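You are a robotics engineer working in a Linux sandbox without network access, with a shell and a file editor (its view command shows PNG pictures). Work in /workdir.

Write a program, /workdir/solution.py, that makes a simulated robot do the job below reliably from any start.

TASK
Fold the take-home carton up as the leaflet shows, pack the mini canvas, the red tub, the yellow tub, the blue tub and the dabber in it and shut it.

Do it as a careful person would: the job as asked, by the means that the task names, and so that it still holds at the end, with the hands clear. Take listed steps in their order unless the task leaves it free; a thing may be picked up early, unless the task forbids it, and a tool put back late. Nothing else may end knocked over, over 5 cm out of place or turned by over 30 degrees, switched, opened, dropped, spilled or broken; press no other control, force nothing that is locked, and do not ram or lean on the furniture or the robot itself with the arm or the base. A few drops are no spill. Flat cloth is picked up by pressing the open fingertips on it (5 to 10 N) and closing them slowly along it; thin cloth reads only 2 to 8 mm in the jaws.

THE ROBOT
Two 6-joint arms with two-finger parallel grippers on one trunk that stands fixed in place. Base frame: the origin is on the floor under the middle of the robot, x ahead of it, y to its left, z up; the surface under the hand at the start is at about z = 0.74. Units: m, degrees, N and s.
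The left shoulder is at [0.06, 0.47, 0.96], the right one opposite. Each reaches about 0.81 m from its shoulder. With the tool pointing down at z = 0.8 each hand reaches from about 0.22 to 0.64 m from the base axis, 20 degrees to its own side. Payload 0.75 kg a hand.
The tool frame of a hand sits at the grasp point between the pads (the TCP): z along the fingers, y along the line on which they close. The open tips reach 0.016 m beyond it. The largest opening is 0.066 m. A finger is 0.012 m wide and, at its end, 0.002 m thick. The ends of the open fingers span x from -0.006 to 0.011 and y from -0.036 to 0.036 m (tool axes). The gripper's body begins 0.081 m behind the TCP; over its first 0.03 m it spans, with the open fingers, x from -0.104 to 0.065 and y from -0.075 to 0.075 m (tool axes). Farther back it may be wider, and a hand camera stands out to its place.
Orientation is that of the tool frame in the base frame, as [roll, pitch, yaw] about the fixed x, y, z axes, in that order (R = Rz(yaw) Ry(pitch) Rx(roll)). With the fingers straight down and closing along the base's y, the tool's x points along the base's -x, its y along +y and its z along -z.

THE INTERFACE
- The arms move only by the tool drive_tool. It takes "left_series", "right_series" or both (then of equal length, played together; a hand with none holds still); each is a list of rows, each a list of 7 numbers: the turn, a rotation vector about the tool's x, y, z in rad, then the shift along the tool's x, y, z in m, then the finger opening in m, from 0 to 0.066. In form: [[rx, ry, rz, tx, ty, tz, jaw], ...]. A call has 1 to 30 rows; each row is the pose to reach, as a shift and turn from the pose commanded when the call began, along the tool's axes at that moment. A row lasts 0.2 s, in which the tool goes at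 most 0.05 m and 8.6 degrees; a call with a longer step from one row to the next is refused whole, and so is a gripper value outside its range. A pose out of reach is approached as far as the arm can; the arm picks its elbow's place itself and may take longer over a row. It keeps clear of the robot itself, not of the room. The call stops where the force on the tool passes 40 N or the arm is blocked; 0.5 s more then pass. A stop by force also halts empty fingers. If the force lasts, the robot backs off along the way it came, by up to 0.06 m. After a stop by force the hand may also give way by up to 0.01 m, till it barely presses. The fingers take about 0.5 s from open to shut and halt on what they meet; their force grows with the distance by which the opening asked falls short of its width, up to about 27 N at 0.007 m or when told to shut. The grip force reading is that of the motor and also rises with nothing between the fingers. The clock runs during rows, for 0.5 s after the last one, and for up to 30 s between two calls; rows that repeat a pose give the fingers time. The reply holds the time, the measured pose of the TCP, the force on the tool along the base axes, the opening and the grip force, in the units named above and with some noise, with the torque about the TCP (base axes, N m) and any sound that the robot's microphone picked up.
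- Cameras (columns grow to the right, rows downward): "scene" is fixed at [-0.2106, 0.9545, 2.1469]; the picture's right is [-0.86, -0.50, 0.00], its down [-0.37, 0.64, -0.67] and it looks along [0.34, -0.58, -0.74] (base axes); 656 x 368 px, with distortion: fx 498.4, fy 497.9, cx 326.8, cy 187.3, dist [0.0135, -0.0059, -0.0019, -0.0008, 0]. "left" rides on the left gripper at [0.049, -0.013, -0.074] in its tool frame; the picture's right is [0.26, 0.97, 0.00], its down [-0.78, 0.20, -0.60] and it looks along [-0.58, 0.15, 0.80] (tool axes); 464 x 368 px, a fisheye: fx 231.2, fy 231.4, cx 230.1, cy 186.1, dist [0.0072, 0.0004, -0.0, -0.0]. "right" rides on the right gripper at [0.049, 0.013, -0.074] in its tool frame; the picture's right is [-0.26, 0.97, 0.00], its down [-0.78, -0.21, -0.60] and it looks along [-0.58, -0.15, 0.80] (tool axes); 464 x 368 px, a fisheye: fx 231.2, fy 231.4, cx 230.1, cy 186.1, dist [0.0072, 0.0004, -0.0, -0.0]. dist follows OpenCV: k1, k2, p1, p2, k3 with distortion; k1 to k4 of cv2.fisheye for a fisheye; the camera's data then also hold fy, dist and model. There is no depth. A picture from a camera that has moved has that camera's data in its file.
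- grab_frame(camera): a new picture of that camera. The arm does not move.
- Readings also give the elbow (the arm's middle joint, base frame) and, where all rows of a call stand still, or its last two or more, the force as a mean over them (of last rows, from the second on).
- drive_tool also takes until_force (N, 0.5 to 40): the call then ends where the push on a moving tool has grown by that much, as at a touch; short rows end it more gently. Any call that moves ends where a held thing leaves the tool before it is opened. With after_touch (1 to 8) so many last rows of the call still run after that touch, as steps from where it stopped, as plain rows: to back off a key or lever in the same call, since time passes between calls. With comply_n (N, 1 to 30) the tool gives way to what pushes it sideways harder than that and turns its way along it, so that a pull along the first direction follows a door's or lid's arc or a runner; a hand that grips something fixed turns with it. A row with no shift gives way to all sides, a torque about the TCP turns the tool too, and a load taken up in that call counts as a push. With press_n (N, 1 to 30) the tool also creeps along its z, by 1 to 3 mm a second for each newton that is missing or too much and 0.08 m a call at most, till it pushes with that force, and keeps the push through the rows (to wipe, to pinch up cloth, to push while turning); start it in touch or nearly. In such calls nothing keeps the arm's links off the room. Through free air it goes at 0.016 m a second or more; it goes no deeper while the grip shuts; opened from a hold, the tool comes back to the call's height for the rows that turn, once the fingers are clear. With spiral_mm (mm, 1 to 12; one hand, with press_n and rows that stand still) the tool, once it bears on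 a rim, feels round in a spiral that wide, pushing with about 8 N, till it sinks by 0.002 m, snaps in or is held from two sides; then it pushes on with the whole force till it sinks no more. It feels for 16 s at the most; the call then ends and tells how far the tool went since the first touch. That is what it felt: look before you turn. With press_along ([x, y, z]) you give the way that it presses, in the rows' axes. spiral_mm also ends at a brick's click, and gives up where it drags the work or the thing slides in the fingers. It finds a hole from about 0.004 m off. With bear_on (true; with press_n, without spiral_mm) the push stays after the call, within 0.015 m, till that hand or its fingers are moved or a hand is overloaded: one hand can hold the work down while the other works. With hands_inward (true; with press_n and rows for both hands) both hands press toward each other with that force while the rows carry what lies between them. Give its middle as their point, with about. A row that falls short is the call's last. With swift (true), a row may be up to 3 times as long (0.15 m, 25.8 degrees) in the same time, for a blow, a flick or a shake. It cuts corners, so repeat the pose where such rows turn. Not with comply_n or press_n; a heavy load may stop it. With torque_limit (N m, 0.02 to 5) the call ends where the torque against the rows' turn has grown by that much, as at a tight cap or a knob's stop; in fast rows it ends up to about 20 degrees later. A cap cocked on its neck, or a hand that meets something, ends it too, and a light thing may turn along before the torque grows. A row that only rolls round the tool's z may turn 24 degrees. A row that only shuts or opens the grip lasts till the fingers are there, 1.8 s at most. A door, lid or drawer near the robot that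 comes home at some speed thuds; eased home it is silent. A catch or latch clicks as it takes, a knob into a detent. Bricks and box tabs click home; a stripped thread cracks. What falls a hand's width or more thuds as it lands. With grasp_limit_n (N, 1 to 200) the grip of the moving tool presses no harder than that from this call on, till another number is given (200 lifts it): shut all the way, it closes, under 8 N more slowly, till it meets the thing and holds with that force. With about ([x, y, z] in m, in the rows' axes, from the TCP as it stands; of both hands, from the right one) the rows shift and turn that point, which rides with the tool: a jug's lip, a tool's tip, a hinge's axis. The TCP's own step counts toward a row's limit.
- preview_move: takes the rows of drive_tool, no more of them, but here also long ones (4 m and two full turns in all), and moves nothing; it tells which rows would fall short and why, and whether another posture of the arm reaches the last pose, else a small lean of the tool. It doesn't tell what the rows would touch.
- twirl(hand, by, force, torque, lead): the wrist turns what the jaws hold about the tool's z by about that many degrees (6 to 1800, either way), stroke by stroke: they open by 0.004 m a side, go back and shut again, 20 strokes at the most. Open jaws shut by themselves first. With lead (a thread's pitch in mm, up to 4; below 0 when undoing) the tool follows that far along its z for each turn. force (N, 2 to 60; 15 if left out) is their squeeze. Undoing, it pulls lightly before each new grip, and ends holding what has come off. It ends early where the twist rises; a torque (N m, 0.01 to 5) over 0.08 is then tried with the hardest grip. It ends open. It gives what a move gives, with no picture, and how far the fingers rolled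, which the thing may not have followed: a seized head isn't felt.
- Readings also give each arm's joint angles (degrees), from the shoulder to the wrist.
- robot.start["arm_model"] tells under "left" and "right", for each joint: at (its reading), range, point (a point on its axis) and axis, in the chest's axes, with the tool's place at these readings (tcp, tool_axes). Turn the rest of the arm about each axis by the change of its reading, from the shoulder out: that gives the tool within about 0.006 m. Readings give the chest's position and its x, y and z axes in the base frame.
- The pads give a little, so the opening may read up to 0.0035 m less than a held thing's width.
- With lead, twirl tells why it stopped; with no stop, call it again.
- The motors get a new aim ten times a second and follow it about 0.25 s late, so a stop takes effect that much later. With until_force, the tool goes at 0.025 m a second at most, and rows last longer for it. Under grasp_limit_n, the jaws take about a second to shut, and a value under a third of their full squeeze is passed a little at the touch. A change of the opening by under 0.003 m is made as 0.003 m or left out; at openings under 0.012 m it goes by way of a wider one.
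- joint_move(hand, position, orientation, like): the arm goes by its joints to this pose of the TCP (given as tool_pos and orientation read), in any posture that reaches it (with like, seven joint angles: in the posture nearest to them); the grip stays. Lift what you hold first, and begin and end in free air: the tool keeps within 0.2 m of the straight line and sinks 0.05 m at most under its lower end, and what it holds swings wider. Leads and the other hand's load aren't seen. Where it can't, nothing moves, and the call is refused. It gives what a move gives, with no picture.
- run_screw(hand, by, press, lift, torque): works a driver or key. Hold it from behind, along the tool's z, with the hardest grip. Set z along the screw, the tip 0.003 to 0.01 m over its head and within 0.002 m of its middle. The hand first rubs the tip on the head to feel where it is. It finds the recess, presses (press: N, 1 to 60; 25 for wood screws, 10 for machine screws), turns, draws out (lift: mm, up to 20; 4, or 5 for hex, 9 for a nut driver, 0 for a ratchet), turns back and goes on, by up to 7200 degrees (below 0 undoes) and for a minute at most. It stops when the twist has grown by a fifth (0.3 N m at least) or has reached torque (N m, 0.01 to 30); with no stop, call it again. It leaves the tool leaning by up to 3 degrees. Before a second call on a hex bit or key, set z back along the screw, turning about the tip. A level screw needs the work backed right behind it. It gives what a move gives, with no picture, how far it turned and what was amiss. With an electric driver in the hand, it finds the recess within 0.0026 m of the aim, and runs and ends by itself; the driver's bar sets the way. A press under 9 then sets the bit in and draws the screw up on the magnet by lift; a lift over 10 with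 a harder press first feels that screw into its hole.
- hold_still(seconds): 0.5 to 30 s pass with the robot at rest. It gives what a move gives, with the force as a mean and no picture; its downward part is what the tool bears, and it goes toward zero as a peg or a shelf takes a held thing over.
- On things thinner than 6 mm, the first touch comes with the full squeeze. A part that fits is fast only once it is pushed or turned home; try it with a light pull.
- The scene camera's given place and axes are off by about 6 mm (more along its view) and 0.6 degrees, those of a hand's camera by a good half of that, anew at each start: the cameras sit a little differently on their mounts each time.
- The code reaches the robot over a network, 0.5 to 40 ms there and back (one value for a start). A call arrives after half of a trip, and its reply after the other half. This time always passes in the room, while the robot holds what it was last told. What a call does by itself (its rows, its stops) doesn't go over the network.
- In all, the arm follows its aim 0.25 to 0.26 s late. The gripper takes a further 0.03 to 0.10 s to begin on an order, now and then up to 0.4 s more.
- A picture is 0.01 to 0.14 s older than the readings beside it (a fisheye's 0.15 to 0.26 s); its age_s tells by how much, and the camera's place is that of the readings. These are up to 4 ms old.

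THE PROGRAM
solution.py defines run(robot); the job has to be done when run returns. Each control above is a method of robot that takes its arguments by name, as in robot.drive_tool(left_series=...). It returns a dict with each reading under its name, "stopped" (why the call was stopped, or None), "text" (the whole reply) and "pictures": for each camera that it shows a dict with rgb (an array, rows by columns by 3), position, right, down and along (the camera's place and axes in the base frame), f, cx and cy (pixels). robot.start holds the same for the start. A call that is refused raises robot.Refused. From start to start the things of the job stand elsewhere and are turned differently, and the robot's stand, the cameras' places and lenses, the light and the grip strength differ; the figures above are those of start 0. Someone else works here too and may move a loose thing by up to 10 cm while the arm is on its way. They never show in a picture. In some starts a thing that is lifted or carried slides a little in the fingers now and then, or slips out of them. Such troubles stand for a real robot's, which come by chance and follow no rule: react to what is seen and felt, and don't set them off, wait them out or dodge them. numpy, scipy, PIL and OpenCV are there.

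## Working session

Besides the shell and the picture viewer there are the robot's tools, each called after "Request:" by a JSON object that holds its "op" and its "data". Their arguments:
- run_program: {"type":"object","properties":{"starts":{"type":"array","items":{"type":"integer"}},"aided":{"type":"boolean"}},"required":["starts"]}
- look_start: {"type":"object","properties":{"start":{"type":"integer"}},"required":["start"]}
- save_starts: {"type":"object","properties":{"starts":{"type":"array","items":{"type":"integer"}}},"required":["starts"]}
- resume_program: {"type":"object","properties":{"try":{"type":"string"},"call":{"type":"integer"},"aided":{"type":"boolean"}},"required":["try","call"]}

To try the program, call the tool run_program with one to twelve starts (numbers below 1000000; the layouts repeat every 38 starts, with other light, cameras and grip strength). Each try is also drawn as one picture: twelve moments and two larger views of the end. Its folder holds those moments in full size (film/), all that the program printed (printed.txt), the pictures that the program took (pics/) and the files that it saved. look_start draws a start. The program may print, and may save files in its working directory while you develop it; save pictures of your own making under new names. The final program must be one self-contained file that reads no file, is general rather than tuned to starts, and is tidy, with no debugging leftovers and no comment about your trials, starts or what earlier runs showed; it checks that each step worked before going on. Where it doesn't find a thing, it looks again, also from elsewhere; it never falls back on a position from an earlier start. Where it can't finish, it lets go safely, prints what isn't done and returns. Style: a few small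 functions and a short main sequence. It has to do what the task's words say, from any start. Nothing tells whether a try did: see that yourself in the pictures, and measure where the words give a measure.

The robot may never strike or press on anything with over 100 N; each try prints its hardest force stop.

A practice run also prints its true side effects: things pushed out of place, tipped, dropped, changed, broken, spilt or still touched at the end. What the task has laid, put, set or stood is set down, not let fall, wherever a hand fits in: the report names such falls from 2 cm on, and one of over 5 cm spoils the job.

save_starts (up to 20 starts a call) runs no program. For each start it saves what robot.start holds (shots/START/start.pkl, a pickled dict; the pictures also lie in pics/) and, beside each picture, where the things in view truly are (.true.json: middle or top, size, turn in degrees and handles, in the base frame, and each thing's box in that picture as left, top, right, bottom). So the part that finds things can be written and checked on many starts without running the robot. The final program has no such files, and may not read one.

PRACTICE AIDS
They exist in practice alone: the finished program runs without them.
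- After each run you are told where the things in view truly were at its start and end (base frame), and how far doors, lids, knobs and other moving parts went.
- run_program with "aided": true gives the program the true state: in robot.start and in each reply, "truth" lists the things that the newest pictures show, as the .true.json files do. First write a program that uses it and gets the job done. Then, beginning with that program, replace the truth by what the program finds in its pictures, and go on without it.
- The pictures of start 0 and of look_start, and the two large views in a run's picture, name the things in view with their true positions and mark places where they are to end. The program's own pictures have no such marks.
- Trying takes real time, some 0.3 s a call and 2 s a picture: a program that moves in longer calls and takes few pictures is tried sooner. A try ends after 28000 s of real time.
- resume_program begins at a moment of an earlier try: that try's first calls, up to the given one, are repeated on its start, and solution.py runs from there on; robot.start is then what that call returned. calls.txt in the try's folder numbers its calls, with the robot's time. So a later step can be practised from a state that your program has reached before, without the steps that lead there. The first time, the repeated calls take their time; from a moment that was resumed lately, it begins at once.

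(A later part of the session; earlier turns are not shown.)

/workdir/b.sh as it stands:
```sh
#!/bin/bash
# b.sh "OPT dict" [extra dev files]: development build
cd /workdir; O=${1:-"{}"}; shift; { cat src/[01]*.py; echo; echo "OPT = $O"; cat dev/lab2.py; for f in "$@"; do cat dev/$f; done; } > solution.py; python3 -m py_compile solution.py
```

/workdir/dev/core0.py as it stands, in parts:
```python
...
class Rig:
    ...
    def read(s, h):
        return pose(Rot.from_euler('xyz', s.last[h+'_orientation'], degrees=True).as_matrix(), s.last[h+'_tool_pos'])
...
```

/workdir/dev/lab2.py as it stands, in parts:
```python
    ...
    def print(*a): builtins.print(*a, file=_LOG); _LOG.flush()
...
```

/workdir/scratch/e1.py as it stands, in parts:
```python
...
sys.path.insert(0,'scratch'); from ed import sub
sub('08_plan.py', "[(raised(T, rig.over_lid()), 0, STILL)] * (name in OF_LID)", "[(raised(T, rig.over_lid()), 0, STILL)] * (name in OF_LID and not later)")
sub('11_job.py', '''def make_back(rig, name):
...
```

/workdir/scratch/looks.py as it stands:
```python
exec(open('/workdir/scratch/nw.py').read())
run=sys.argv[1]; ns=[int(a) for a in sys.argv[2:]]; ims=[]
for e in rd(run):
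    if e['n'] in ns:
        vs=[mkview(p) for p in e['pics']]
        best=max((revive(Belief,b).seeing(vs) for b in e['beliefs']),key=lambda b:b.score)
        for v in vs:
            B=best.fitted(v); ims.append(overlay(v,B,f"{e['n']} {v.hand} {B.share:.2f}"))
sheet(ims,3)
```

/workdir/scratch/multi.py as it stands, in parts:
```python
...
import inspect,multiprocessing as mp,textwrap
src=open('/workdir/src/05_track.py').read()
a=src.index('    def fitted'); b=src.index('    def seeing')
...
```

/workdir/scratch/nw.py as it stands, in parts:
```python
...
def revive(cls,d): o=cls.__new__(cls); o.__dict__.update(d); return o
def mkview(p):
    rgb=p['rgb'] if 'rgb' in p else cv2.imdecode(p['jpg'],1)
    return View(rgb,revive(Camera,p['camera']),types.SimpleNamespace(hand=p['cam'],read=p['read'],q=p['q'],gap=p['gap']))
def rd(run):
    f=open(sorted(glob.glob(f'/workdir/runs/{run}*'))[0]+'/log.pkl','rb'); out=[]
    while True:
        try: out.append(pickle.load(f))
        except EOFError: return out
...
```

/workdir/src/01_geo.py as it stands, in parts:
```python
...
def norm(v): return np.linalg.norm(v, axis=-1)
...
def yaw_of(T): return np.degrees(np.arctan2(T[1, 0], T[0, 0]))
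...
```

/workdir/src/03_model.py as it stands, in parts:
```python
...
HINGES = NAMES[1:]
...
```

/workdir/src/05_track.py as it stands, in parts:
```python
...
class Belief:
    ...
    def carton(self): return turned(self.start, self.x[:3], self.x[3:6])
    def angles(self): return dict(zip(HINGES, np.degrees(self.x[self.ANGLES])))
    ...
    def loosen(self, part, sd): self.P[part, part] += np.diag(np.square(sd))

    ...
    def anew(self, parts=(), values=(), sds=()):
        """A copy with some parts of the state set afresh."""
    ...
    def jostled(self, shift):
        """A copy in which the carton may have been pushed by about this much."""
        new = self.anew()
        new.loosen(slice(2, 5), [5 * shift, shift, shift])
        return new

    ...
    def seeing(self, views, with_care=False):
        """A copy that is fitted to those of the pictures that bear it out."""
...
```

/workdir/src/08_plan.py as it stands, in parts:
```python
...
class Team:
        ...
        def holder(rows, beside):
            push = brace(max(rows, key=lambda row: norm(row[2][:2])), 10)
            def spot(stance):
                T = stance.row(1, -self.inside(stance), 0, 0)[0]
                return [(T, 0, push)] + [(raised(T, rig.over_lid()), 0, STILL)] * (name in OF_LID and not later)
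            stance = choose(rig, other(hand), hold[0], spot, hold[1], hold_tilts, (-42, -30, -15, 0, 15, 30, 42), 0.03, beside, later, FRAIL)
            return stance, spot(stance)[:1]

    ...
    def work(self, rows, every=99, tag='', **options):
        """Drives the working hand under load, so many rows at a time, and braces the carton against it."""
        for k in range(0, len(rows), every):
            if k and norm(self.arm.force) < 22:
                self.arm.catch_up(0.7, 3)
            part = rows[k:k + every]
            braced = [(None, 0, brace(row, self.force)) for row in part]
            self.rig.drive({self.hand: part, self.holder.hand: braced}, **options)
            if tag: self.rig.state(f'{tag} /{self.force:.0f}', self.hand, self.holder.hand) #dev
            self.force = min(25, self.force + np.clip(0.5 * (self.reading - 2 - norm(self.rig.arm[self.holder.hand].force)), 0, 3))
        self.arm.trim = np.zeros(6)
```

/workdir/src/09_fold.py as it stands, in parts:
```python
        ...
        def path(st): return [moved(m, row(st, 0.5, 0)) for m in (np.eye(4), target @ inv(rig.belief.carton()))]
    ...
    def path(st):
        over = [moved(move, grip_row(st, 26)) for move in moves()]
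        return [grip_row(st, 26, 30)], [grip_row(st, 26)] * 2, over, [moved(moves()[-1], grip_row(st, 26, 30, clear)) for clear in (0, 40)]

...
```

```bash
cd /workdir && cat > scratch/t1.py <<'EOF'
exec(open('/workdir/scratch/nw.py').read())
ib=6+HINGES.index('back')
for run,n in (('072_start238',367),('072_start228',393)):
  for e in [e for e in rd(run) if e['n']==n][:1]:
    vs=[mkview(p) for p in e['pics']]
    t=e['truth']; print(n, {k:t[k].get('now') for k in ('back','lid','flap','wingL','wingR') if k in t}, t.get('carton',{}).get('centre'))
    B0=revive(Belief,e['beliefs'][0])
    for sh,sd in ((0,0),(0,2),(0,4),(0.01,0),(0.01,4),(0.004,4),(0.004,6)):
        B=B0.jostled(sh); B.loosen(slice(ib,ib+2),np.radians([sd,sd/2]))
        F=B.seeing(vs,True); print('  ',sh,sd,round(F.share,2),round(F.score,1),{k:round(float(F.angles()[k]),1) for k in ('back','lid','flap','wingL','wingR')},F.carton()[:2,3].round(3), round(yaw_of(F.carton()),1))
EOF
python3 scratch/t1.py; sh() { awk -v a=$2 -v b=$3 '/^== mark/{on=($3>=a && $3<b)} on' runs/$1/log.txt | cut -c1-200; }; sh 072_start228 371 400 | head -30;  python3 scratch/looks.py 072_start228 371 381 393
```

```text
367 {'back': 33.1, 'lid': -1.4, 'flap': 0.0, 'wingL': 0.1, 'wingR': 0.0} [0.368, -0.136, 0.741]
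   0 0 0.23 -33.7 {'back': 38.8, 'lid': 1.8, 'flap': 2.0, 'wingL': 3.4, 'wingR': 0.6} [ 0.371 -0.135] -0.6
   0 2 0.53 22.0 {'back': 34.0, 'lid': 2.4, 'flap': 3.4, 'wingL': 3.6, 'wingR': -3.5} [ 0.371 -0.134] -0.6
   0 4 0.86 88.8 {'back': 32.0, 'lid': -0.2, 'flap': 1.1, 'wingL': 3.0, 'wingR': 0.8} [ 0.371 -0.135] -0.6
   0.01 0 0.61 26.2 {'back': 37.9, 'lid': 1.9, 'flap': 2.3, 'wingL': 3.7, 'wingR': -0.3} [ 0.354 -0.152] 2.2
   0.01 4 0.86 89.7 {'back': 32.0, 'lid': -0.1, 'flap': 1.0, 'wingL': 3.0, 'wingR': 0.8} [ 0.371 -0.135] -0.5
   0.004 4 0.86 90.1 {'back': 32.0, 'lid': -0.2, 'flap': 1.0, 'wingL': 3.0, 'wingR': 0.8} [ 0.371 -0.135] -0.5
   0.004 6 0.86 91.6 {'back': 32.1, 'lid': -0.2, 'flap': 1.1, 'wingL': 3.0, 'wingR': 0.8} [ 0.371 -0.135] -0.6
393 {'back': 32.3, 'lid': -1.5, 'flap': 0.0, 'wingL': 0.0, 'wingR': 0.0} [0.354, -0.137, 0.741]
   0 0 0.34 -11.7 {'back': 35.1, 'lid': 4.2, 'flap': 1.5, 'wingL': -1.3, 'wingR': 1.0} [ 0.364 -0.136] -1.8
   0 2 0.91 91.6 {'back': 32.0, 'lid': -0.4, 'flap': 1.0, 'wingL': -1.9, 'wingR': 0.7} [ 0.363 -0.137] -1.5
   0 4 0.91 93.6 {'back': 32.1, 'lid': -0.7, 'flap': 1.2, 'wingL': -2.1, 'wingR': 0.8} [ 0.363 -0.136] -1.5
   0.01 0 0.9 84.2 {'back': 32.9, 'lid': -1.3, 'flap': 0.6, 'wingL': -1.2, 'wingR': 0.6} [ 0.365 -0.137] -1.3
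   0.01 4 0.91 93.8 {'back': 31.9, 'lid': -0.5, 'flap': 1.2, 'wingL': -2.2, 'wingR': 0.7} [ 0.363 -0.137] -1.5
   0.004 4 0.91 93.7 {'back': 32.0, 'lid': -0.5, 'flap': 1.2, 'wingL': -2.2, 'wingR': 0.7} [ 0.363 -0.137] -1.5
   0.004 6 0.91 94.4 {'back': 32.5, 'lid': -1.1, 'flap': 1.3, 'wingL': -2.3, 'wingR': 0.7} [ 0.363 -0.136] -1.5
== mark 371 wingR
 here 1.2; (0,0,0) 1.5 (-1,0,0) 4.7
MOVE haul [ 0.37  -0.135] -1
 stances sideL r along 20 lean -8 tilt 0 side 1 score 14.0;
 see 373 r 0.86 0.86x234 top+10 inner-8 mm+9
 see 381 lr 0.68 0.34x6 0.68x193 top+10 inner-9 back+4 mm+10
  -> 381 t=518 [ 0.427 -0.131] 5 top=90(80) inner=90(99) lid=5(nan)  tilt 0
== mark 381 wingR
 here 1.4; (0,0,0) 1.6 (-1,0,0) 4.7
MOVE haul [ 0.37  -0.135] -1
 stances sideL r along 20 lean 8 tilt 0 side 1 score 14.5;
 see 383 r 0.83 0.83x177 top+11 inner-7 back+4 mm+10
 see 391 lr 0.85 0.00x0 0.85x200 top+11 inner-8 mm+10
  -> 391 t=532 [ 0.364 -0.136] -2 top=91(80) inner=91(99)  tilt 0
== mark 391 wingR
ACT wingR lift 4.9
 stances wingR r along 205 lean 15 tilt 30 side -1 score 4.9;
 see 393 r 0.33 0.33x101 lid+6 mm+10
 see 393 r 0.89 0.89x103 mm+11
 stances wingR l along 220 lean 0 tilt -7 side -1 score 6.5;
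 see 398 l 0.88 0.88x96 back+5 mm+9
 see 401 l 0.90 0.90x78 back+5 mm+9
 #405 edge /14 | l [95 219  5] e[-1 -1 2] F[8 8 3] gap 65.1/8 | hold 31 | back=28 sideL=89 | [0.355, -0.124, 0.787] -2.0 28
 #406 up /14 | l [92 220 16] e[-2 -0 2] F[29 -8 -5] gap 65.5/10 | hold 30 | wingR=16 | [0.356, -0.123, 0.787] -1.0 28
 #407 up 35 -0.4 0 /14 | l [36 186 25] e[-52 -33 -1] F[1 -0 2] gap 62.1/0 | hold 29 | wingR=12 | [0.357, -0.123, 0.787] -1.0 28
 see 411 l 0.92 0.92x82 back+5 mm+9
 #414 edge /14 | l [92 220  4] e[-1 -0 1] F[14 0 2] gap 64.6/7 | hold 29 | | [0.357, -0.123, 0.787] -1.0 28
 #415 up /14 | l [90 220 12] e[-1 0 3] F[24 -10 -0] gap 64.9/7 | hold 30 | wingR=23 | [0.357, -0.123, 0.787] -1.0 28
 #416 up 38 -0.7 0 /14 | l [85 220 21] e[-1 0 2] F[22 -10 -0] gap 64.4/6 | hold 28 | wingR=39 | [0.357, -0.123, 0.787] -1.0 28
 #417 up 55 -1.2 0 /14 | l [78 220 28] e[0 -0 1] F[19 -10 -0] gap 63.7/4 | hold 28 | wingR=54 | [0.357, -0.123, 0.787] -1.0 28
```

View /workdir/scratch/a.png

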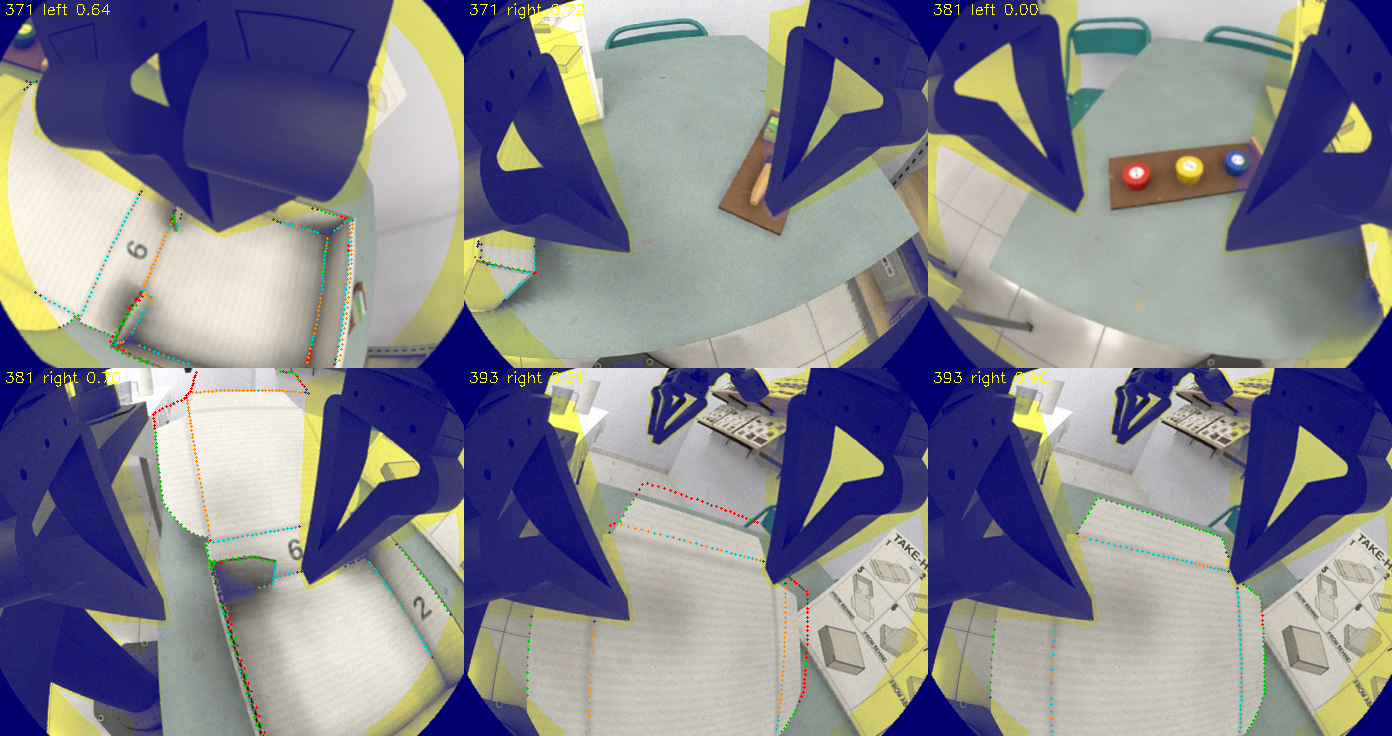

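```bash
cd /workdir && cat > scratch/e3.py <<'EOF'
import sys
sys.path.insert(0,'scratch'); from ed import sub
sub('05_track.py', '''        """A copy in which the carton may have been pushed by about this much."""
        new = self.anew()
        new.loosen(slice(2, 5), [5 * shift, shift, shift])
''', '''        """A copy in which the carton may have been pushed by about this much, and a lid that is half up may have swayed."""
        new, back = self.anew(), 6 + HINGES.index('back')
        new.loosen(slice(2, 5), [5 * shift, shift, shift])
        if 15 < self.angles()['back'] < 60 and not self.tipped:
            new.loosen(slice(back, back + 2), np.radians([4, 2]))
''')
sub('08_plan.py', '''            self.force = min(25, self.force + np.clip(0.5 * (self.reading - 2 - norm(self.rig.arm[self.holder.hand].force)), 0, 3))
''', '''            felt = norm(self.rig.arm[self.holder.hand].force)
            self.force = np.clip(self.force + np.interp(felt, [self.reading - 8, self.reading - 2, 32, 40], [3, 0, 0, -6]), 5, 25)
''')
EOF
python3 scratch/e3.py; grep -h "| hold" runs/072_*/log.txt runs/064_*/log.txt | sed 's/.* #[0-9]* \([a-zA-Z]*\).* \/\([0-9]*\) .*hold \([0-9]*\).*/\1 \2 \3/' | awk '{n[$1]++; if($3>32)a[$1]++; if($3>35)b[$1]++; if($3>mx[$1])mx[$1]=$3; f[$1]+=$2} END{for(k in n) print k, n[k], ">32:",a[k]+0, ">35:",b[k]+0, "max",mx[k], "meanF", f[k]/n[k]}'
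sh() { awk -v a=$2 -v b=$3 '/^== mark/{on=($3>=a && $3<b)} on' runs/$1/log.txt | cut -c1-230; }; grep -n "roll_front" -A42 runs/072_start233/log.txt | cut -c1-200 | head -100
```

```text
#865 1 >32: 1 >35: 1 max | meanF 0
#626 1 >32: 1 >35: 1 max | meanF 0
#635 2 >32: 2 >35: 2 max | meanF 0
#671 1 >32: 1 >35: 1 max | meanF 0
#680 1 >32: 1 >35: 1 max | meanF 0
#662 1 >32: 1 >35: 1 max | meanF 0
#703 1 >32: 1 >35: 1 max | meanF 0
#730 1 >32: 1 >35: 1 max | meanF 0
#866 1 >32: 1 >35: 1 max | meanF 0
#645 1 >32: 1 >35: 1 max | meanF 0
#627 1 >32: 1 >35: 1 max | meanF 0
#636 2 >32: 2 >35: 2 max | meanF 0
#672 1 >32: 1 >35: 1 max | meanF 0
#681 2 >32: 2 >35: 2 max | meanF 0
#654 2 >32: 2 >35: 2 max | meanF 0
#663 1 >32: 1 >35: 1 max | meanF 0
#731 1 >32: 1 >35: 1 max | meanF 0
#704 2 >32: 2 >35: 2 max | meanF 0
#690 1 >32: 1 >35: 1 max | meanF 0
#867 1 >32: 1 >35: 1 max | meanF 0
#682 3 >32: 3 >35: 3 max | meanF 0
#664 2 >32: 2 >35: 2 max | meanF 0
#655 2 >32: 2 >35: 2 max | meanF 0
#705 1 >32: 1 >35: 1 max | meanF 0
#691 2 >32: 2 >35: 2 max | meanF 0
over 287 >32: 1 >35: 0 max 33 meanF 14.1185
#706 1 >32: 1 >35: 1 max | meanF 0
#638 1 >32: 1 >35: 1 max | meanF 0
#647 3 >32: 3 >35: 3 max | meanF 0
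#683 4 >32: 4 >35: 4 max | meanF 0
#692 3 >32: 3 >35: 3 max | meanF 0
#656 3 >32: 3 >35: 3 max | meanF 0
#674 1 >32: 1 >35: 1 max | meanF 0
#715 1 >32: 1 >35: 1 max | meanF 0
bearL 48 >32: 0 >35: 0 max 29 meanF 11.7708
SHAKE 22 >32: 0 >35: 0 max 28 meanF 13.5
edge 334 >32: 66 >35: 13 max 39 meanF 16.7784
#878 1 >32: 1 >35: 1 max | meanF 0
#648 1 >32: 1 >35: 1 max | meanF 0
raise 36 >32: 0 >35: 0 max 21 meanF 6.80556
lid 12 >32: 0 >35: 0 max 18 meanF 5.83333
#684 3 >32: 3 >35: 3 max | meanF 0
#657 2 >32: 2 >35: 2 max | meanF 0
#770 1 >32: 1 >35: 1 max | meanF 0
#725 1 >32: 1 >35: 1 max | meanF 0
#716 3 >32: 3 >35: 3 max | meanF 0
lay 372 >32: 1 >35: 0 max 35 meanF 13.3441
#649 1 >32: 1 >35: 1 max | meanF 0
#694 1 >32: 1 >35: 1 max | meanF 0
#685 3 >32: 3 >35: 3 max | meanF 0
#658 2 >32: 2 >35: 2 max | meanF 0
#771 1 >32: 1 >35: 1 max | meanF 0
#726 1 >32: 1 >35: 1 max | meanF 0
#717 2 >32: 2 >35: 2 max | meanF 0
jaw 173 >32: 0 >35: 0 max 27 meanF 15.2832
fearL 47 >32: 0 >35: 0 max 28 meanF 12.7234
off 126 >32: 0 >35: 0 max 28 meanF 13.6587
#754 1 >32: 1 >35: 1 max | meanF 0
#763 1 >32: 1 >35: 1 max | meanF 0
#709 1 >32: 1 >35: 1 max | meanF 0
#695 1 >32: 1 >35: 1 max | meanF 0
#686 2 >32: 2 >35: 2 max | meanF 0
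#668 1 >32: 1 >35: 1 max | meanF 0
#677 1 >32: 1 >35: 1 max | meanF 0
#772 1 >32: 1 >35: 1 max | meanF 0
#659 1 >32: 1 >35: 1 max | meanF 0
#718 2 >32: 2 >35: 2 max | meanF 0
#755 1 >32: 1 >35: 1 max | meanF 0
#773 1 >32: 1 >35: 1 max | meanF 0
#764 2 >32: 2 >35: 2 max | meanF 0
#696 3 >32: 3 >35: 3 max | meanF 0
#678 2 >32: 2 >35: 2 max | meanF 0
#669 4 >32: 4 >35: 4 max | meanF 0
#687 2 >32: 2 >35: 2 max | meanF 0
#719 2 >32: 2 >35: 2 max | meanF 0
#756 1 >32: 1 >35: 1 max | meanF 0
#765 1 >32: 1 >35: 1 max | meanF 0
#630 1 >32: 1 >35: 1 max | meanF 0
#679 1 >32: 1 >35: 1 max | meanF 0
#783 1 >32: 1 >35: 1 max | meanF 0
#697 5 >32: 5 >35: 5 max | meanF 0
#688 1 >32: 1 >35: 1 max | meanF 0
up 1369 >32: 104 >35: 15 max 40 meanF 16.8817
#757 1 >32: 1 >35: 1 max | meanF 0
#766 1 >32: 1 >35: 1 max | meanF 0
#698 2 >32: 2 >35: 2 max | meanF 0
#640 1 >32: 1 >35: 1 max | meanF 0
#631 1 >32: 1 >35: 1 max | meanF 0
#689 1 >32: 1 >35: 1 max | meanF 0
wall 69 >32: 0 >35: 0 max 29 meanF 13.2899
bearR 47 >32: 0 >35: 0 max 28 meanF 12.1064
#700 1 >32: 1 >35: 1 max | meanF 0
#699 1 >32: 1 >35: 1 max | meanF 0
#758 1 >32: 1 >35: 1 max | meanF 0
#767 1 >32: 1 >35: 1 max | meanF 0
#650 1 >32: 1 >35: 1 max | meanF 0
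#623 1 >32: 1 >35: 1 max | meanF 0
#632 3 >32: 3 >35: 3 max | meanF 0
#863 1 >32: 1 >35: 1 max | meanF 0
#651 1 >32: 1 >35: 1 max | meanF 0
#624 1 >32: 1 >35: 1 max | meanF 0
#642 2 >32: 2 >35: 2 max | meanF 0
#633 4 >32: 4 >35: 4 max | meanF 0
#768 1 >32: 1 >35: 1 max | meanF 0
#660 1 >32: 1 >35: 1 max | meanF 0
#701 1 >32: 1 >35: 1 max | meanF 0
pinch 106 >32: 0 >35: 0 max 28 meanF 12.8396
fearR 51 >32: 0 >35: 0 max 28 meanF 15.1765
#873 1 >32: 1 >35: 1 max | meanF 0
#864 1 >32: 1 >35: 1 max | meanF 0
#625 1 >32: 1 >35: 1 max | meanF 0
grip 12 >32: 0 >35: 0 max 17 meanF 5.66667
#634 3 >32: 3 >35: 3 max | meanF 0
#670 1 >32: 1 >35: 1 max | meanF 0
#778 2 >32: 2 >35: 2 max | meanF 0
#769 2 >32: 2 >35: 2 max | meanF 0
#661 2 >32: 2 >35: 2 max | meanF 0
#720 1 >32: 1 >35: 1 max | meanF 0
#711 2 >32: 2 >35: 2 max | meanF 0
#702 2 >32: 2 >35: 2 max | meanF 0
tray 44 >32: 0 >35: 0 max 31 meanF 13.6591
179:ACT front roll_front 8.0
180- stances front r along 0 lean 8 tilt 0 side -1 score 8.0; front l along 0 lean 0 tilt 30 side -1 score 10.4;
181- see 304 rl 0.89 0.91x206 0.89x388 top-5
182- see 308 r 0.90 0.90x201 top-6
183- #312 wall /13 | r [ 5 -126  31] e[0 0 5] F[7 -4 -5] gap 0.0/16 | hold 24 | front=50 top=53 inner=1 | [0.466, -0.097, 0.741] 25.0 0
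184- #313 wall /13 | r [ 6 -107  39] e[1 -3 0] F[12 -8 -1] gap 0.0/16 | hold 24 | front=79 top=51 fearL=87 fearR=88 | [0.466, -0.097, 0.741] 25.0 0
185- #314 wall /13 | r [ 6 -101  39] e[1 -3 0] F[13 -8 -5] gap 0.0/16 | hold 24 | front=88 top=47 fearL=98 fearR=99 | [0.466, -0.097, 0.741] 25.0 0
186- see 317 r 0.80 0.80x105 top-4 inner+5
187- #320 over /13 | r [ 4 -125  57] e[-0 6 3] F[2 -0 3] gap 52.3/0 | hold 23 | front=59 top=60 fearL=79 fearR=78 | [0.466, -0.097, 0.741] 25.0 0
188- #321 over /13 | r [3 -98 54] e[-1 3 -1] F[3 -1 4] gap 44.5/0 | hold 22 | front=74 top=66 fearL=88 fearR=89 | [0.466, -0.097, 0.741] 25.0 0
189- #322 over /13 | r [4 -94 53] e[-1 -1 -0] F[3 -4 3] gap 42.1/1 | hold 22 | front=79 top=63 fearL=93 fearR=94 | [0.466, -0.097, 0.741] 25.0 0
190- #323 over /14 | r [5 -85 48] e[-0 4 1] F[5 -1 9] gap 32.5/3 | hold 22 | front=93 top=73 inner=4 sideL=83 fearL=116 sideR=82 fearR=118 | [0.466, -0.097, 0.741] 25.0 0
191- #324 over /14 | r [5 -85 50] e[-0 2 5] F[5 -2 16] gap 28.9/2 | hold 22 | top=76 sideL=85 sideR=84 | [0.466, -0.097, 0.741] 25.0 0
192- #325 over /15 | r [5 -85 49] e[0 -1 4] F[-8 -13 22] gap 28.1/0 | hold 29 | inner=7 | [0.466, -0.097, 0.741] 25.0 0
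193- #326 over /15 | r [3 -85 45] e[-1 -0 -5] F[-7 -12  6] gap 46.0/4 | hold 29 | top=64 inner=3 fearL=101 fearR=102 | [0.466, -0.097, 0.741] 25.0 0
194- #327 over /15 | r [2 -84 44] e[-3 -1 -4] F[10 -12 -0] gap 40.3/4 | hold 29 | front=91 top=70 inner=10 fearL=99 fearR=99 | [0.466, -0.097, 0.741] 25.0 0
195- #328 over /15 | r [2 -84 43] e[-3 0 -0] F[-4 -5 4] gap 30.2/4 | hold 26 | top=88 inner=14 sideL=90 sideR=90 | [0.466, -0.097, 0.741] 25.0 0
196- #329 over /15 | r [5 -84 19] e[-0 -2 -5] F[-7 -4 8] gap 30.2/3 | hold 25 | top=99 inner=48 fearL=93 fearR=93 | [0.466, -0.097, 0.741] 25.0 0
197- #330 over /15 | r [4 -84  4] e[-1 -2 -0] F[-11 -4 13] gap 30.2/3 | hold 25 | inner=55 | [0.466, -0.097, 0.741] 25.0 0
198- #331 over /15 | r [4 -84  4] e[-1 -2 1] F[3 -4 11] gap 29.9/3 | hold 24 | fearL=91 fearR=90 | [0.466, -0.097, 0.741] 25.0 0
199- #332 pinch /15 | r [4 -86  4] e[-1 3 1] F[6 1 6] gap 25.2/17 | hold 23 | front=89 top=97 inner=62 | [0.466, -0.097, 0.741] 25.0 0
200- #333 jaw 12.9 0.0 /15 | r [4 -86  4] e[-1 0 1] F[-2 -1 7] gap 25.2/17 | hold 24 | | [0.466, -0.097, 0.741] 25.0 0
201- #334 jaw 9.8 0.0 /15 | r [4 -86  4] e[-1 0 1] F[-1 -1 7] gap 25.0/17 | hold 24 | | [0.466, -0.096, 0.741] 25.0 0
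202- #335 jaw 6.7 0.0 /15 | r [4 -86  4] e[-1 0 1] F[-2 -1 8] gap 24.7/20 | hold 23 | top=95 inner=65 | [0.466, -0.096, 0.741] 25.0 0
203- #336 jaw 3.6 0.0 /15 | r [4 -87  4] e[-1 0 1] F[-1 -2 8] gap 24.4/20 | hold 24 | | [0.466, -0.096, 0.741] 25.0 0
204- #337 jaw 0.5 0.0 /15 | r [4 -87  4] e[-1 0 1] F[-3 -2 8] gap 24.2/19 | hold 24 | inner=67 | [0.466, -0.096, 0.741] 25.0 0
205- #338 jaw 9.0 0.0 /15 | r [4 -88  4] e[-1 -1 1] F[-2 -1 7] gap 21.8/19 | hold 25 | top=87 inner=77 | [0.466, -0.096, 0.741] 25.0 0
206- #339 jaw 5.8 0.0 /15 | r [4 -88  4] e[-1 0 1] F[-3 -2 7] gap 21.1/18 | hold 24 | top=85 inner=80 | [0.466, -0.096, 0.741] 25.0 0
207- #340 jaw 9.0 0.0 /15 | r [4 -88  4] e[-1 0 1] F[-2 -1 8] gap 20.3/19 | hold 23 | top=82 inner=83 | [0.466, -0.096, 0.741] 25.0 0
208- #341 up /15 | r [3 -90 86] e[-2 3 -2] F[-0 1 -4] gap 66.0/0 | hold 25 | front=52 top=56 inner=45 sideL=80 fearL=80 sideR=79 fearR=79 | [0.466, -0.096, 0.741] 25.0 0
209- see 342 r 0.86 0.86x104 top+12 inner-16 sideL-4 fearL-5 sideR-5 fearR-5
210- see 346 lr 0.86 0.81x157 0.86x265 top+9 inner-11 sideR-5 fearR-4
211-  -> 346 t=485 [ 0.463 -0.09 ] 26 front=52(51) top=66(56) inner=34(45)  
212-== mark 346 front
213:ACT front roll_front 10.9
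214- stances front r along 0 lean 8 tilt 0 side -1 score 11.5; front l along 0 lean 0 tilt 30 side -1 score 10.9;
215- see 349 rl 0.81 0.78x135 0.81x287 top+9 inner-10 sideR-5 fearR-4
216- see 353 r 0.74 0.74x131 top+9 inner-11 sideR-4 fearR-4
217- #356 over /15 | r [ 5 -122  35] e[0 -5 -1] F[11 -4 -1] gap 57.7/1 | hold 24 | front=55 top=58 fearR=84 | [0.469, -0.098, 0.741] 26.0 0
218- #357 over /15 | r [ 5 -107  48] e[0 -7 4] F[10 -2 5] gap 36.1/0 | hold 24 | front=66 fearL=98 sideR=81 fearR=99 | [0.469, -0.098, 0.741] 26.0 0
219- #358 over /15 | r [6 -93 49] e[1 1 5] F[-5 -2 7] gap 28.6/0 | hold 24 | front=78 top=60 sideL=86 fearL=113 sideR=86 fearR=115 | [0.469, -0.098, 0.741] 26.0 0
220- #359 over /15 | r [3 -91 44] e[-2 -2 -3] F[9 -2 4] gap 31.5/4 | hold 26 | fearL=108 fearR=112 | [0.469, -0.098, 0.741] 26.0 0
221- #360 over /15 | r [3 -85 45] e[-1 2 -1] F[6 -3 8] gap 29.9/6 | hold 23 | front=85 sideL=91 fearL=117 sideR=92 fearR=122 | [0.468, -0.098, 0.741] 26.0 0
222- #361 over /15 | r [2 -81 43] e[-2 4 -3] F[-4 -11 11] gap 31.5/6 | hold 26 | front=91 top=58 sideL=86 fearL=99 sideR=87 fearR=101 | [0.468, -0.098, 0.741] 26.0 0
223- #362 over /15 | r [2 -83 47] e[-3 2 -4] F[-13 -11  4] gap 43.4/4 | hold 28 | top=55 fearL=95 fearR=96 | [0.469, -0.098, 0.741] 26.0 0
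224- #363 over /15 | r [4 -81 44] e[-1 3 -4] F[13 -11 -6] gap 40.3/4 | hold 29 | | [0.469, -0.098, 0.741] 26.0 0
225- #364 over /15 | r [2 -83 41] e[-3 1 -2] F[7 -3 -1] gap 27.3/1 | hold 25 | top=59 inner=57 fearR=95 | [0.469, -0.098, 0.741] 26.0 0
226- #365 over /15 | r [0 -82 13] e[-4  0 -10] F[-7 -3 5] gap 28.6/2 | hold 24 | front=88 top=84 inner=71 sideL=89 fearL=90 sideR=89 fearR=90 | [0.468, -0.098, 0.741] 26.0 0
227- #366 over /15 | r [4 -82  4] e[-1 1 -1] F[-6 -1 4] gap 29.1/2 | hold 22 | | [0.468, -0.098, 0.741] 26.0 0
228- #367 over /15 | r [5 -81  3] e[-0 1 -0] F[1 -2 4] gap 28.9/2 | hold 26 | | [0.468, -0.098, 0.741] 26.0 0
229- #368 pinch /15 | r [5 -85  3] e[-0 4 0] F[9 2 3] gap 20.8/20 | hold 24 | inner=81 | [0.468, -0.098, 0.741] 26.0 0
230- #369 jaw 12.9 0.0 /15 | r [5 -88  4] e[-0 1 0] F[3 0 7] gap 15.3/11 | hold 23 | top=73 inner=98 | [0.468, -0.098, 0.741] 26.0 0
231- #370 jaw 9.8 0.0 /15 | r [5 -89  3] e[-0 2 0] F[7 1 6] gap 12.0/9 | hold 24 | top=70 inner=106 | [0.468, -0.098, 0.741] 26.0 0
232- #371 jaw 6.7 0.0 /15 | r [5 -91  4] e[-0 2 0] F[3 2 3] gap 8.8/10 | hold 24 | front=90 top=74 | [0.468, -0.098, 0.741] 26.0 0
233- #372 jaw 9.0 0.0 /15 | r [4 -91  4] e[-1 2 0] F[-7 -0 -1] gap 8.8/9 | hold 24 | top=77 inner=103 | [0.468, -0.097, 0.741] 26.0 0
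234- #373 jaw 5.8 0.0 /15 | r [4 -91  4] e[-1 2 0] F[-8 -1 -0] gap 8.6/15 | hold 24 | | [0.468, -0.097, 0.741] 26.0 0
235- #374 jaw 9.0 0.0 /15 | r [4 -91  3] e[-1 2 0] F[-3 -0 -1] gap 8.8/10 | hold 25 | | [0.468, -0.097, 0.741] 26.0 0
236- #375 jaw 5.0 4 /15 | r [3 -91  4] e[-2 2 1] F[-15 -2 11] gap 8.8/18 | hold 23 | top=79 inner=101 | [0.468, -0.097, 0.741] 26.0 0
237-   !! 376 heard: click, click
238- #376 jaw 9.0 4 /15 | r [3 -91  4] e[-2 2 1] F[-2 -0 -1] gap 8.8/21 | hold 25 | | [0.468, -0.097, 0.741] 26.0 0
239- #377 up /15 | r [3 -92 86] e[-2 1 -2] F[0 -0 -5] gap 65.8/0 | hold 26 | inner=99 | [0.468, -0.097, 0.741] 26.0 0
240- see 381 lr 0.84 0.89x149 0.84x243 top+10 inner-9
241-  -> 381 t=530 [ 0.465 -0.092] 26 front=90(90) top=90(80) inner=90(99) sideL=89(89) fearL=90(90) sideR=89(89) fearR=90(90)  
242-DONE 0 530
243-DONE 1 530
244-== mark 381 back
245-ACT back fold_back 8.2
246- stances lid l along 0 lean 15 tilt -42 side 1 score 8.2;
247- see 383 l 0.86 0.86x233 
248- stances lid r along 0 lean -8 tilt 36 side 1 score 11.6;
249- see 388 r 0.82 0.82x137 top+9 inner-8
250- #391 tray /13 | r [2 -95 40] e[-2 1 4] F[11 -11 -3] gap 0.0/16 | hold 27 | back=6 | [0.469, -0.098, 0.752] 26.0 6
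251- #392 tray /13 | r [1 -56 124] e[-4 -1 -2] F[-1 -10  1] gap 0.0/16 | hold 26 | back=34 | [0.462, -0.083, 0.795] 26.0 34
252- #393 tray /13 | r [0 29 185] e[-4 4 1] F[-7 -5 6] gap 0.0/16 | hold 22 | back=65 | [0.446, -0.048, 0.829] 26.0 65
253- #394 tray /14 | r [4 122 197] e[-1 -1 1] F[-18 -7 18] gap 0.0/16 | hold 21 | back=92 bearL=121 bearR=121 | [0.426, -0.008, 0.838] 26.0 92
254- #396 off /15 | r [3 -71 162] e[-1 -2 -1] F[-0 0 -3] gap 0.0/16 | hold 25 | back=35 bearL=96 bearR=94 | [0.462, -0.083, 0.796] 26.0 35
255- see 399 lr 0.78 0.82x52 0.78x174 top+9 inner-9
```

```bash
cd /workdir && cp -r src old/src_075 && ./b.sh "dict(log=1,until=2600)"
```

```text
(no output)
```

Request:
{"op": "run_program", "data": {"starts": [273,271,240,241,242,243,244,245,246,247,248,249], "aided": true}}

```text
start 273: the program ran to its end; ended at 1036 s after 762 calls; force stops 1, the hardest at 40 N; side effects: none; picture: runs/075_start273/film.png
truly, at the start (base frame, m): take-home carton middle [0.465, -0.055, 0.741], turned 29.0 degrees; mini canvas middle [0.42, -0.318, 0.754], turned 60.0 degrees; take-home carton inside top [0.464, -0.053, 0.743], turned 29.0 degrees; red tub middle [0.566, 0.543, 0.756], turned 127.0 degrees; yellow tub middle [0.508, 0.499, 0.756], turned 167.0 degrees; blue tub middle [0.451, 0.455, 0.756], turned -153.0 degrees; dabber middle [0.518, -0.379, 0.754], turned 150.0 degrees; take-home carton left side middle [0.364, -0.111, 0.741], turned to 0.0 degrees (shut 90.0, open 0.0); take-home carton left back ear middle [0.305, -0.007, 0.741], turned to 0.0 degrees (shut 90.0, open 0.0); take-home carton back wall middle [0.406, 0.05, 0.741], turned to -0.0 degrees (shut 90.0, open 0.0); take-home carton left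 front ear middle [0.424, -0.218, 0.741], turned to -0.0 degrees (shut 90.0, open 0.0); take-home carton lid middle [0.349, 0.151, 0.741], turned to -0.0 degrees (shut 90.0, open 0.0); take-home carton lid flap middle [0.295, 0.248, 0.741], turned to 0.0 degrees (shut 90.0, open 0.0); take-home carton right lid wing middle [0.44, 0.206, 0.741], turned to 0.0 degrees (shut 90.0, open 0.0); take-home carton front wall middle [0.524, -0.16, 0.741], turned to -0.0 degrees (shut 90.0, open 0.0); take-home carton left lid wing middle [0.255, 0.102, 0.741], turned to 0.0 degrees (shut 90.0, open 0.0)
truly, at the end (base frame, m): take-home carton middle [0.375, -0.085, 0.741], turned 2.0 degrees; take-home carton inside top [0.375, -0.083, 0.743], turned 2.0 degrees; take-home carton wall top middle [0.378, -0.178, 0.79], turned to 81.0 degrees (shut 90.0, open 0.0); take-home carton left front ear middle [0.315, -0.18, 0.766], turned to 89.6 degrees (shut 90.0, open 0.0); take-home carton front wall middle [0.378, -0.181, 0.766], turned to 89.5 degrees (shut 90.0, open 0.0); canvas board middle [0.462, -0.367, 0.749], turned 70.0 degrees; take-home carton inner wall middle [0.378, -0.174, 0.767], turned to 98.0 degrees (shut 90.0, open 0.0); take-home carton lid middle [0.374, -0.078, 0.786], turned to 94.5 degrees (shut 90.0, open 0.0); take-home carton left side middle [0.283, -0.088, 0.766], turned to 89.6 degrees (shut 90.0, open 0.0); take-home carton left lid wing middle [0.289, -0.083, 0.767], turned to 94.2 degrees (shut 90.0, open 0.0); tub board middle [0.507, 0.488, 0.749], turned 127.0 degrees; take-home carton right side middle [0.466, -0.082, 0.766], turned to 89.6 degrees (shut 90.0, open 0.0); take-home carton back wall middle [0.371, 0.013, 0.766], turned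 to 87.5 degrees (shut 90.0, open 0.0); take-home carton left back ear middle [0.307, 0.007, 0.766], turned to 89.5 degrees (shut 90.0, open 0.0)
truly, parts that move: take-home carton left side turns from 90 (shut) to 0 (open) degrees: 0 at the start, 0 to 140.5 on the way, 89.6 at the end; take-home carton left back ear turns from 90 (shut) to 0 (open) degrees: 0 at the start, -12.4 to 172 on the way, 89.5 at the end; take-home carton back wall turns from 90 (shut) to 0 (open) degrees: -0 at the start, -0.4 to 91 on the way, 87.5 at the end; take-home carton left front ear turns from 90 (shut) to 0 (open) degrees: -0 at the start, -12.4 to 138.5 on the way, 89.6 at the end; take-home carton lid turns from 90 (shut) to 0 (open) degrees: -0 at the start, -1.5 to 94.5 on the way, 94.5 at the end; take-home carton lid flap turns from 90 (shut) to 0 (open) degrees: 0 at the start, 0 to 122.4 on the way, 85.2 at the end; take-home carton right lid wing turns from 90 (shut) to 0 (open) degrees: 0 at the start, 0 to 172 on the way, 95.6 at the end; take-home carton front wall turns from 90 (shut) to 0 (open) degrees: -0 at the start, -0 to 91.9 on the way, 89.5 at the end

start 271: the program ran to its end; ended at 984 s after 745 calls; force stops 0; side effects: none; picture: runs/075_start271/film.png
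truly, at the start (base frame, m): take-home carton middle [0.474, -0.113, 0.741], turned 0.0 degrees; mini canvas middle [0.42, -0.383, 0.754], turned 2.0 degrees; take-home carton inside top [0.474, -0.111, 0.743], turned 0.0 degrees; red tub middle [0.386, 0.467, 0.756], turned 177.0 degrees; yellow tub middle [0.381, 0.395, 0.756], turned -143.0 degrees; blue tub middle [0.377, 0.324, 0.756], turned -103.0 degrees; dabber middle [0.42, -0.498, 0.754], turned 92.0 degrees; take-home carton left lid wing middle [0.37, 0.127, 0.741], turned to 0.0 degrees (shut 90.0, open 0.0); take-home carton lid middle [0.475, 0.123, 0.741], turned to 0.0 degrees (shut 90.0, open 0.0); take-home carton lid flap middle [0.476, 0.234, 0.741], turned to 0.0 degrees (shut 90.0, open 0.0); take-home carton left side middle [0.358, -0.112, 0.741], turned to 0.0 degrees (shut 90.0, open 0.0); take-home carton left back ear middle [0.359, 0.008, 0.741], turned to 0.0 degrees (shut 90.0, open 0.0); take-home carton left front ear middle [0.357, -0.235, 0.741], turned to -0.0 degrees (shut 90.0, open 0.0); take-home carton back wall middle [0.475, 0.008, 0.741], turned to -0.0 degrees (shut 90.0, open 0.0); take-home carton right lid wing middle [0.581, 0.125, 0.741], turned to 0.0 degrees (shut 90.0, open 0.0); tub board middle [0.389, 0.387, 0.749], turned 177.0 degrees
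truly, at the end (base frame, m): take-home carton middle [0.395, -0.107, 0.741], turned -2.0 degrees; take-home carton inside top [0.395, -0.105, 0.743], turned -2.0 degrees; take-home carton wall top middle [0.392, -0.2, 0.79], turned to 79.9 degrees (shut 90.0, open 0.0); tub board middle [0.382, 0.4, 0.749], turned 176.0 degrees; take-home carton front wall middle [0.392, -0.204, 0.766], turned to 89.5 degrees (shut 90.0, open 0.0); take-home carton inner wall middle [0.392, -0.196, 0.767], turned to 99.1 degrees (shut 90.0, open 0.0); canvas board middle [0.429, -0.416, 0.749], turned 2.0 degrees; take-home carton lid middle [0.395, -0.101, 0.786], turned to 93.0 degrees (shut 90.0, open 0.0); take-home carton left side middle [0.303, -0.104, 0.766], turned to 89.5 degrees (shut 90.0, open 0.0); take-home carton left lid wing middle [0.309, -0.101, 0.767], turned to 94.8 degrees (shut 90.0, open 0.0); take-home carton right side middle [0.486, -0.109, 0.766], turned to 89.5 degrees (shut 90.0, open 0.0); take-home carton left back ear middle [0.332, -0.013, 0.766], turned to 91.3 degrees (shut 90.0, open 0.0); take-home carton back wall middle [0.397, -0.01, 0.766], turned to 89.0 degrees (shut 90.0, open 0.0)
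truly, parts that move: take-home carton left lid wing turns from 90 (shut) to 0 (open) degrees: 0 at the start, -0.1 to 172 on the way, 94.8 at the end; take-home carton lid turns from 90 (shut) to 0 (open) degrees: 0 at the start, -1.3 to 93 on the way, 93 at the end; take-home carton lid flap turns from 90 (shut) to 0 (open) degrees: 0 at the start, 0 to 119.7 on the way, 87 at the end; take-home carton left side turns from 90 (shut) to 0 (open) degrees: 0 at the start, 0 to 138.8 on the way, 89.5 at the end; take-home carton left back ear turns from 90 (shut) to 0 (open) degrees: 0 at the start, -8.9 to 172 on the way, 91.3 at the end; take-home carton left front ear turns from 90 (shut) to 0 (open) degrees: -0 at the start, -9 to 140.9 on the way, 89.6 at the end; take-home carton back wall turns from 90 (shut) to 0 (open) degrees: -0 at the start, -0.2 to 92.4 on the way, 89 at the end; take-home carton right lid wing turns from 90 (shut) to 0 (open) degrees: 0 at the start, 0 to 172 on the way, 95.3 at the end

start 240: the program ran to its end; ended at 876 s after 673 calls; force stops 0; side effects: none; picture: runs/075_start240/film.png
truly, at the start (base frame, m): take-home carton middle [0.402, -0.095, 0.741], turned 15.0 degrees; mini canvas middle [0.394, -0.395, 0.754], turned 9.0 degrees; take-home carton inside top [0.401, -0.093, 0.743], turned 15.0 degrees; red tub middle [0.346, 0.372, 0.756], turned -106.0 degrees; yellow tub middle [0.415, 0.352, 0.756], turned -66.0 degrees; blue tub middle [0.484, 0.333, 0.756], turned -26.0 degrees; dabber middle [0.407, -0.509, 0.754], turned 99.0 degrees; take-home carton lid middle [0.342, 0.134, 0.741], turned to -0.0 degrees (shut 90.0, open 0.0); take-home carton left lid wing middle [0.239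, 0.11, 0.741], turned to 0.0 degrees (shut 90.0, open 0.0); take-home carton back wall middle [0.371, 0.022, 0.741], turned to -0.0 degrees (shut 90.0, open 0.0); take-home carton lid flap middle [0.314, 0.241, 0.741], turned to 0.0 degrees (shut 90.0, open 0.0); take-home carton right lid wing middle [0.444, 0.163, 0.741], turned to 0.0 degrees (shut 90.0, open 0.0); take-home carton left side middle [0.29, -0.124, 0.741], turned to 0.0 degrees (shut 90.0, open 0.0); take-home carton left back ear middle [0.26, -0.008, 0.741], turned to 0.0 degrees (shut 90.0, open 0.0); take-home carton left front ear middle [0.321, -0.243, 0.741], turned to -0.0 degrees (shut 90.0, open 0.0); take-home carton right back ear middle [0.483, 0.05, 0.741], turned to 0.0 degrees (shut 90.0, open 0.0)
truly, at the end (base frame, m): take-home carton middle [0.382, -0.097, 0.741], turned 0.0 degrees; take-home carton inside top [0.382, -0.096, 0.743], turned 0.0 degrees; take-home carton wall top middle [0.382, -0.191, 0.79], turned to 80.4 degrees (shut 90.0, open 0.0); tub board middle [0.425, 0.358, 0.749], turned -106.0 degrees; take-home carton front wall middle [0.382, -0.194, 0.766], turned to 89.5 degrees (shut 90.0, open 0.0); take-home carton inner wall middle [0.382, -0.187, 0.767], turned to 98.6 degrees (shut 90.0, open 0.0); take-home carton lid flap middle [0.382, -0.182, 0.765], turned to 85.7 degrees (shut 90.0, open 0.0); canvas board middle [0.403, -0.454, 0.749], turned 9.0 degrees; take-home carton lid middle [0.382, -0.09, 0.787], turned to 94.1 degrees (shut 90.0, open 0.0); take-home carton left side middle [0.291, -0.097, 0.766], turned to 89.5 degrees (shut 90.0, open 0.0); take-home carton left lid wing middle [0.297, -0.093, 0.768], turned to 95.5 degrees (shut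 90.0, open 0.0); take-home carton right side middle [0.474, -0.097, 0.766], turned to 89.5 degrees (shut 90.0, open 0.0); take-home carton left back ear middle [0.318, -0.004, 0.766], turned to 89.8 degrees (shut 90.0, open 0.0); take-home carton back wall middle [0.382, 0.0, 0.766], turned to 87.5 degrees (shut 90.0, open 0.0)
truly, parts that move: take-home carton lid turns from 90 (shut) to 0 (open) degrees: -0 at the start, -1.9 to 94.1 on the way, 94.1 at the end; take-home carton left lid wing turns from 90 (shut) to 0 (open) degrees: 0 at the start, 0 to 172 on the way, 95.5 at the end; take-home carton back wall turns from 90 (shut) to 0 (open) degrees: -0 at the start, -0.1 to 91.6 on the way, 87.5 at the end; take-home carton lid flap turns from 90 (shut) to 0 (open) degrees: 0 at the start, 0 to 119.5 on the way, 85.7 at the end; take-home carton right lid wing turns from 90 (shut) to 0 (open) degrees: 0 at the start, 0 to 172 on the way, 96.1 at the end; take-home carton left side turns from 90 (shut) to 0 (open) degrees: 0 at the start, 0 to 141.2 on the way, 89.5 at the end; take-home carton left back ear turns from 90 (shut) to 0 (open) degrees: 0 at the start, -13.9 to 172 on the way, 89.8 at the end; take-home carton left front ear turns from 90 (shut) to 0 (open) degrees: -0 at the start, -13.9 to 138.2 on the way, 89.6 at the end

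start 241: the program ran to its end; ended at 867 s after 672 calls; force stops 1, the hardest at 40 N; side effects: none; picture: runs/075_start241/film.png
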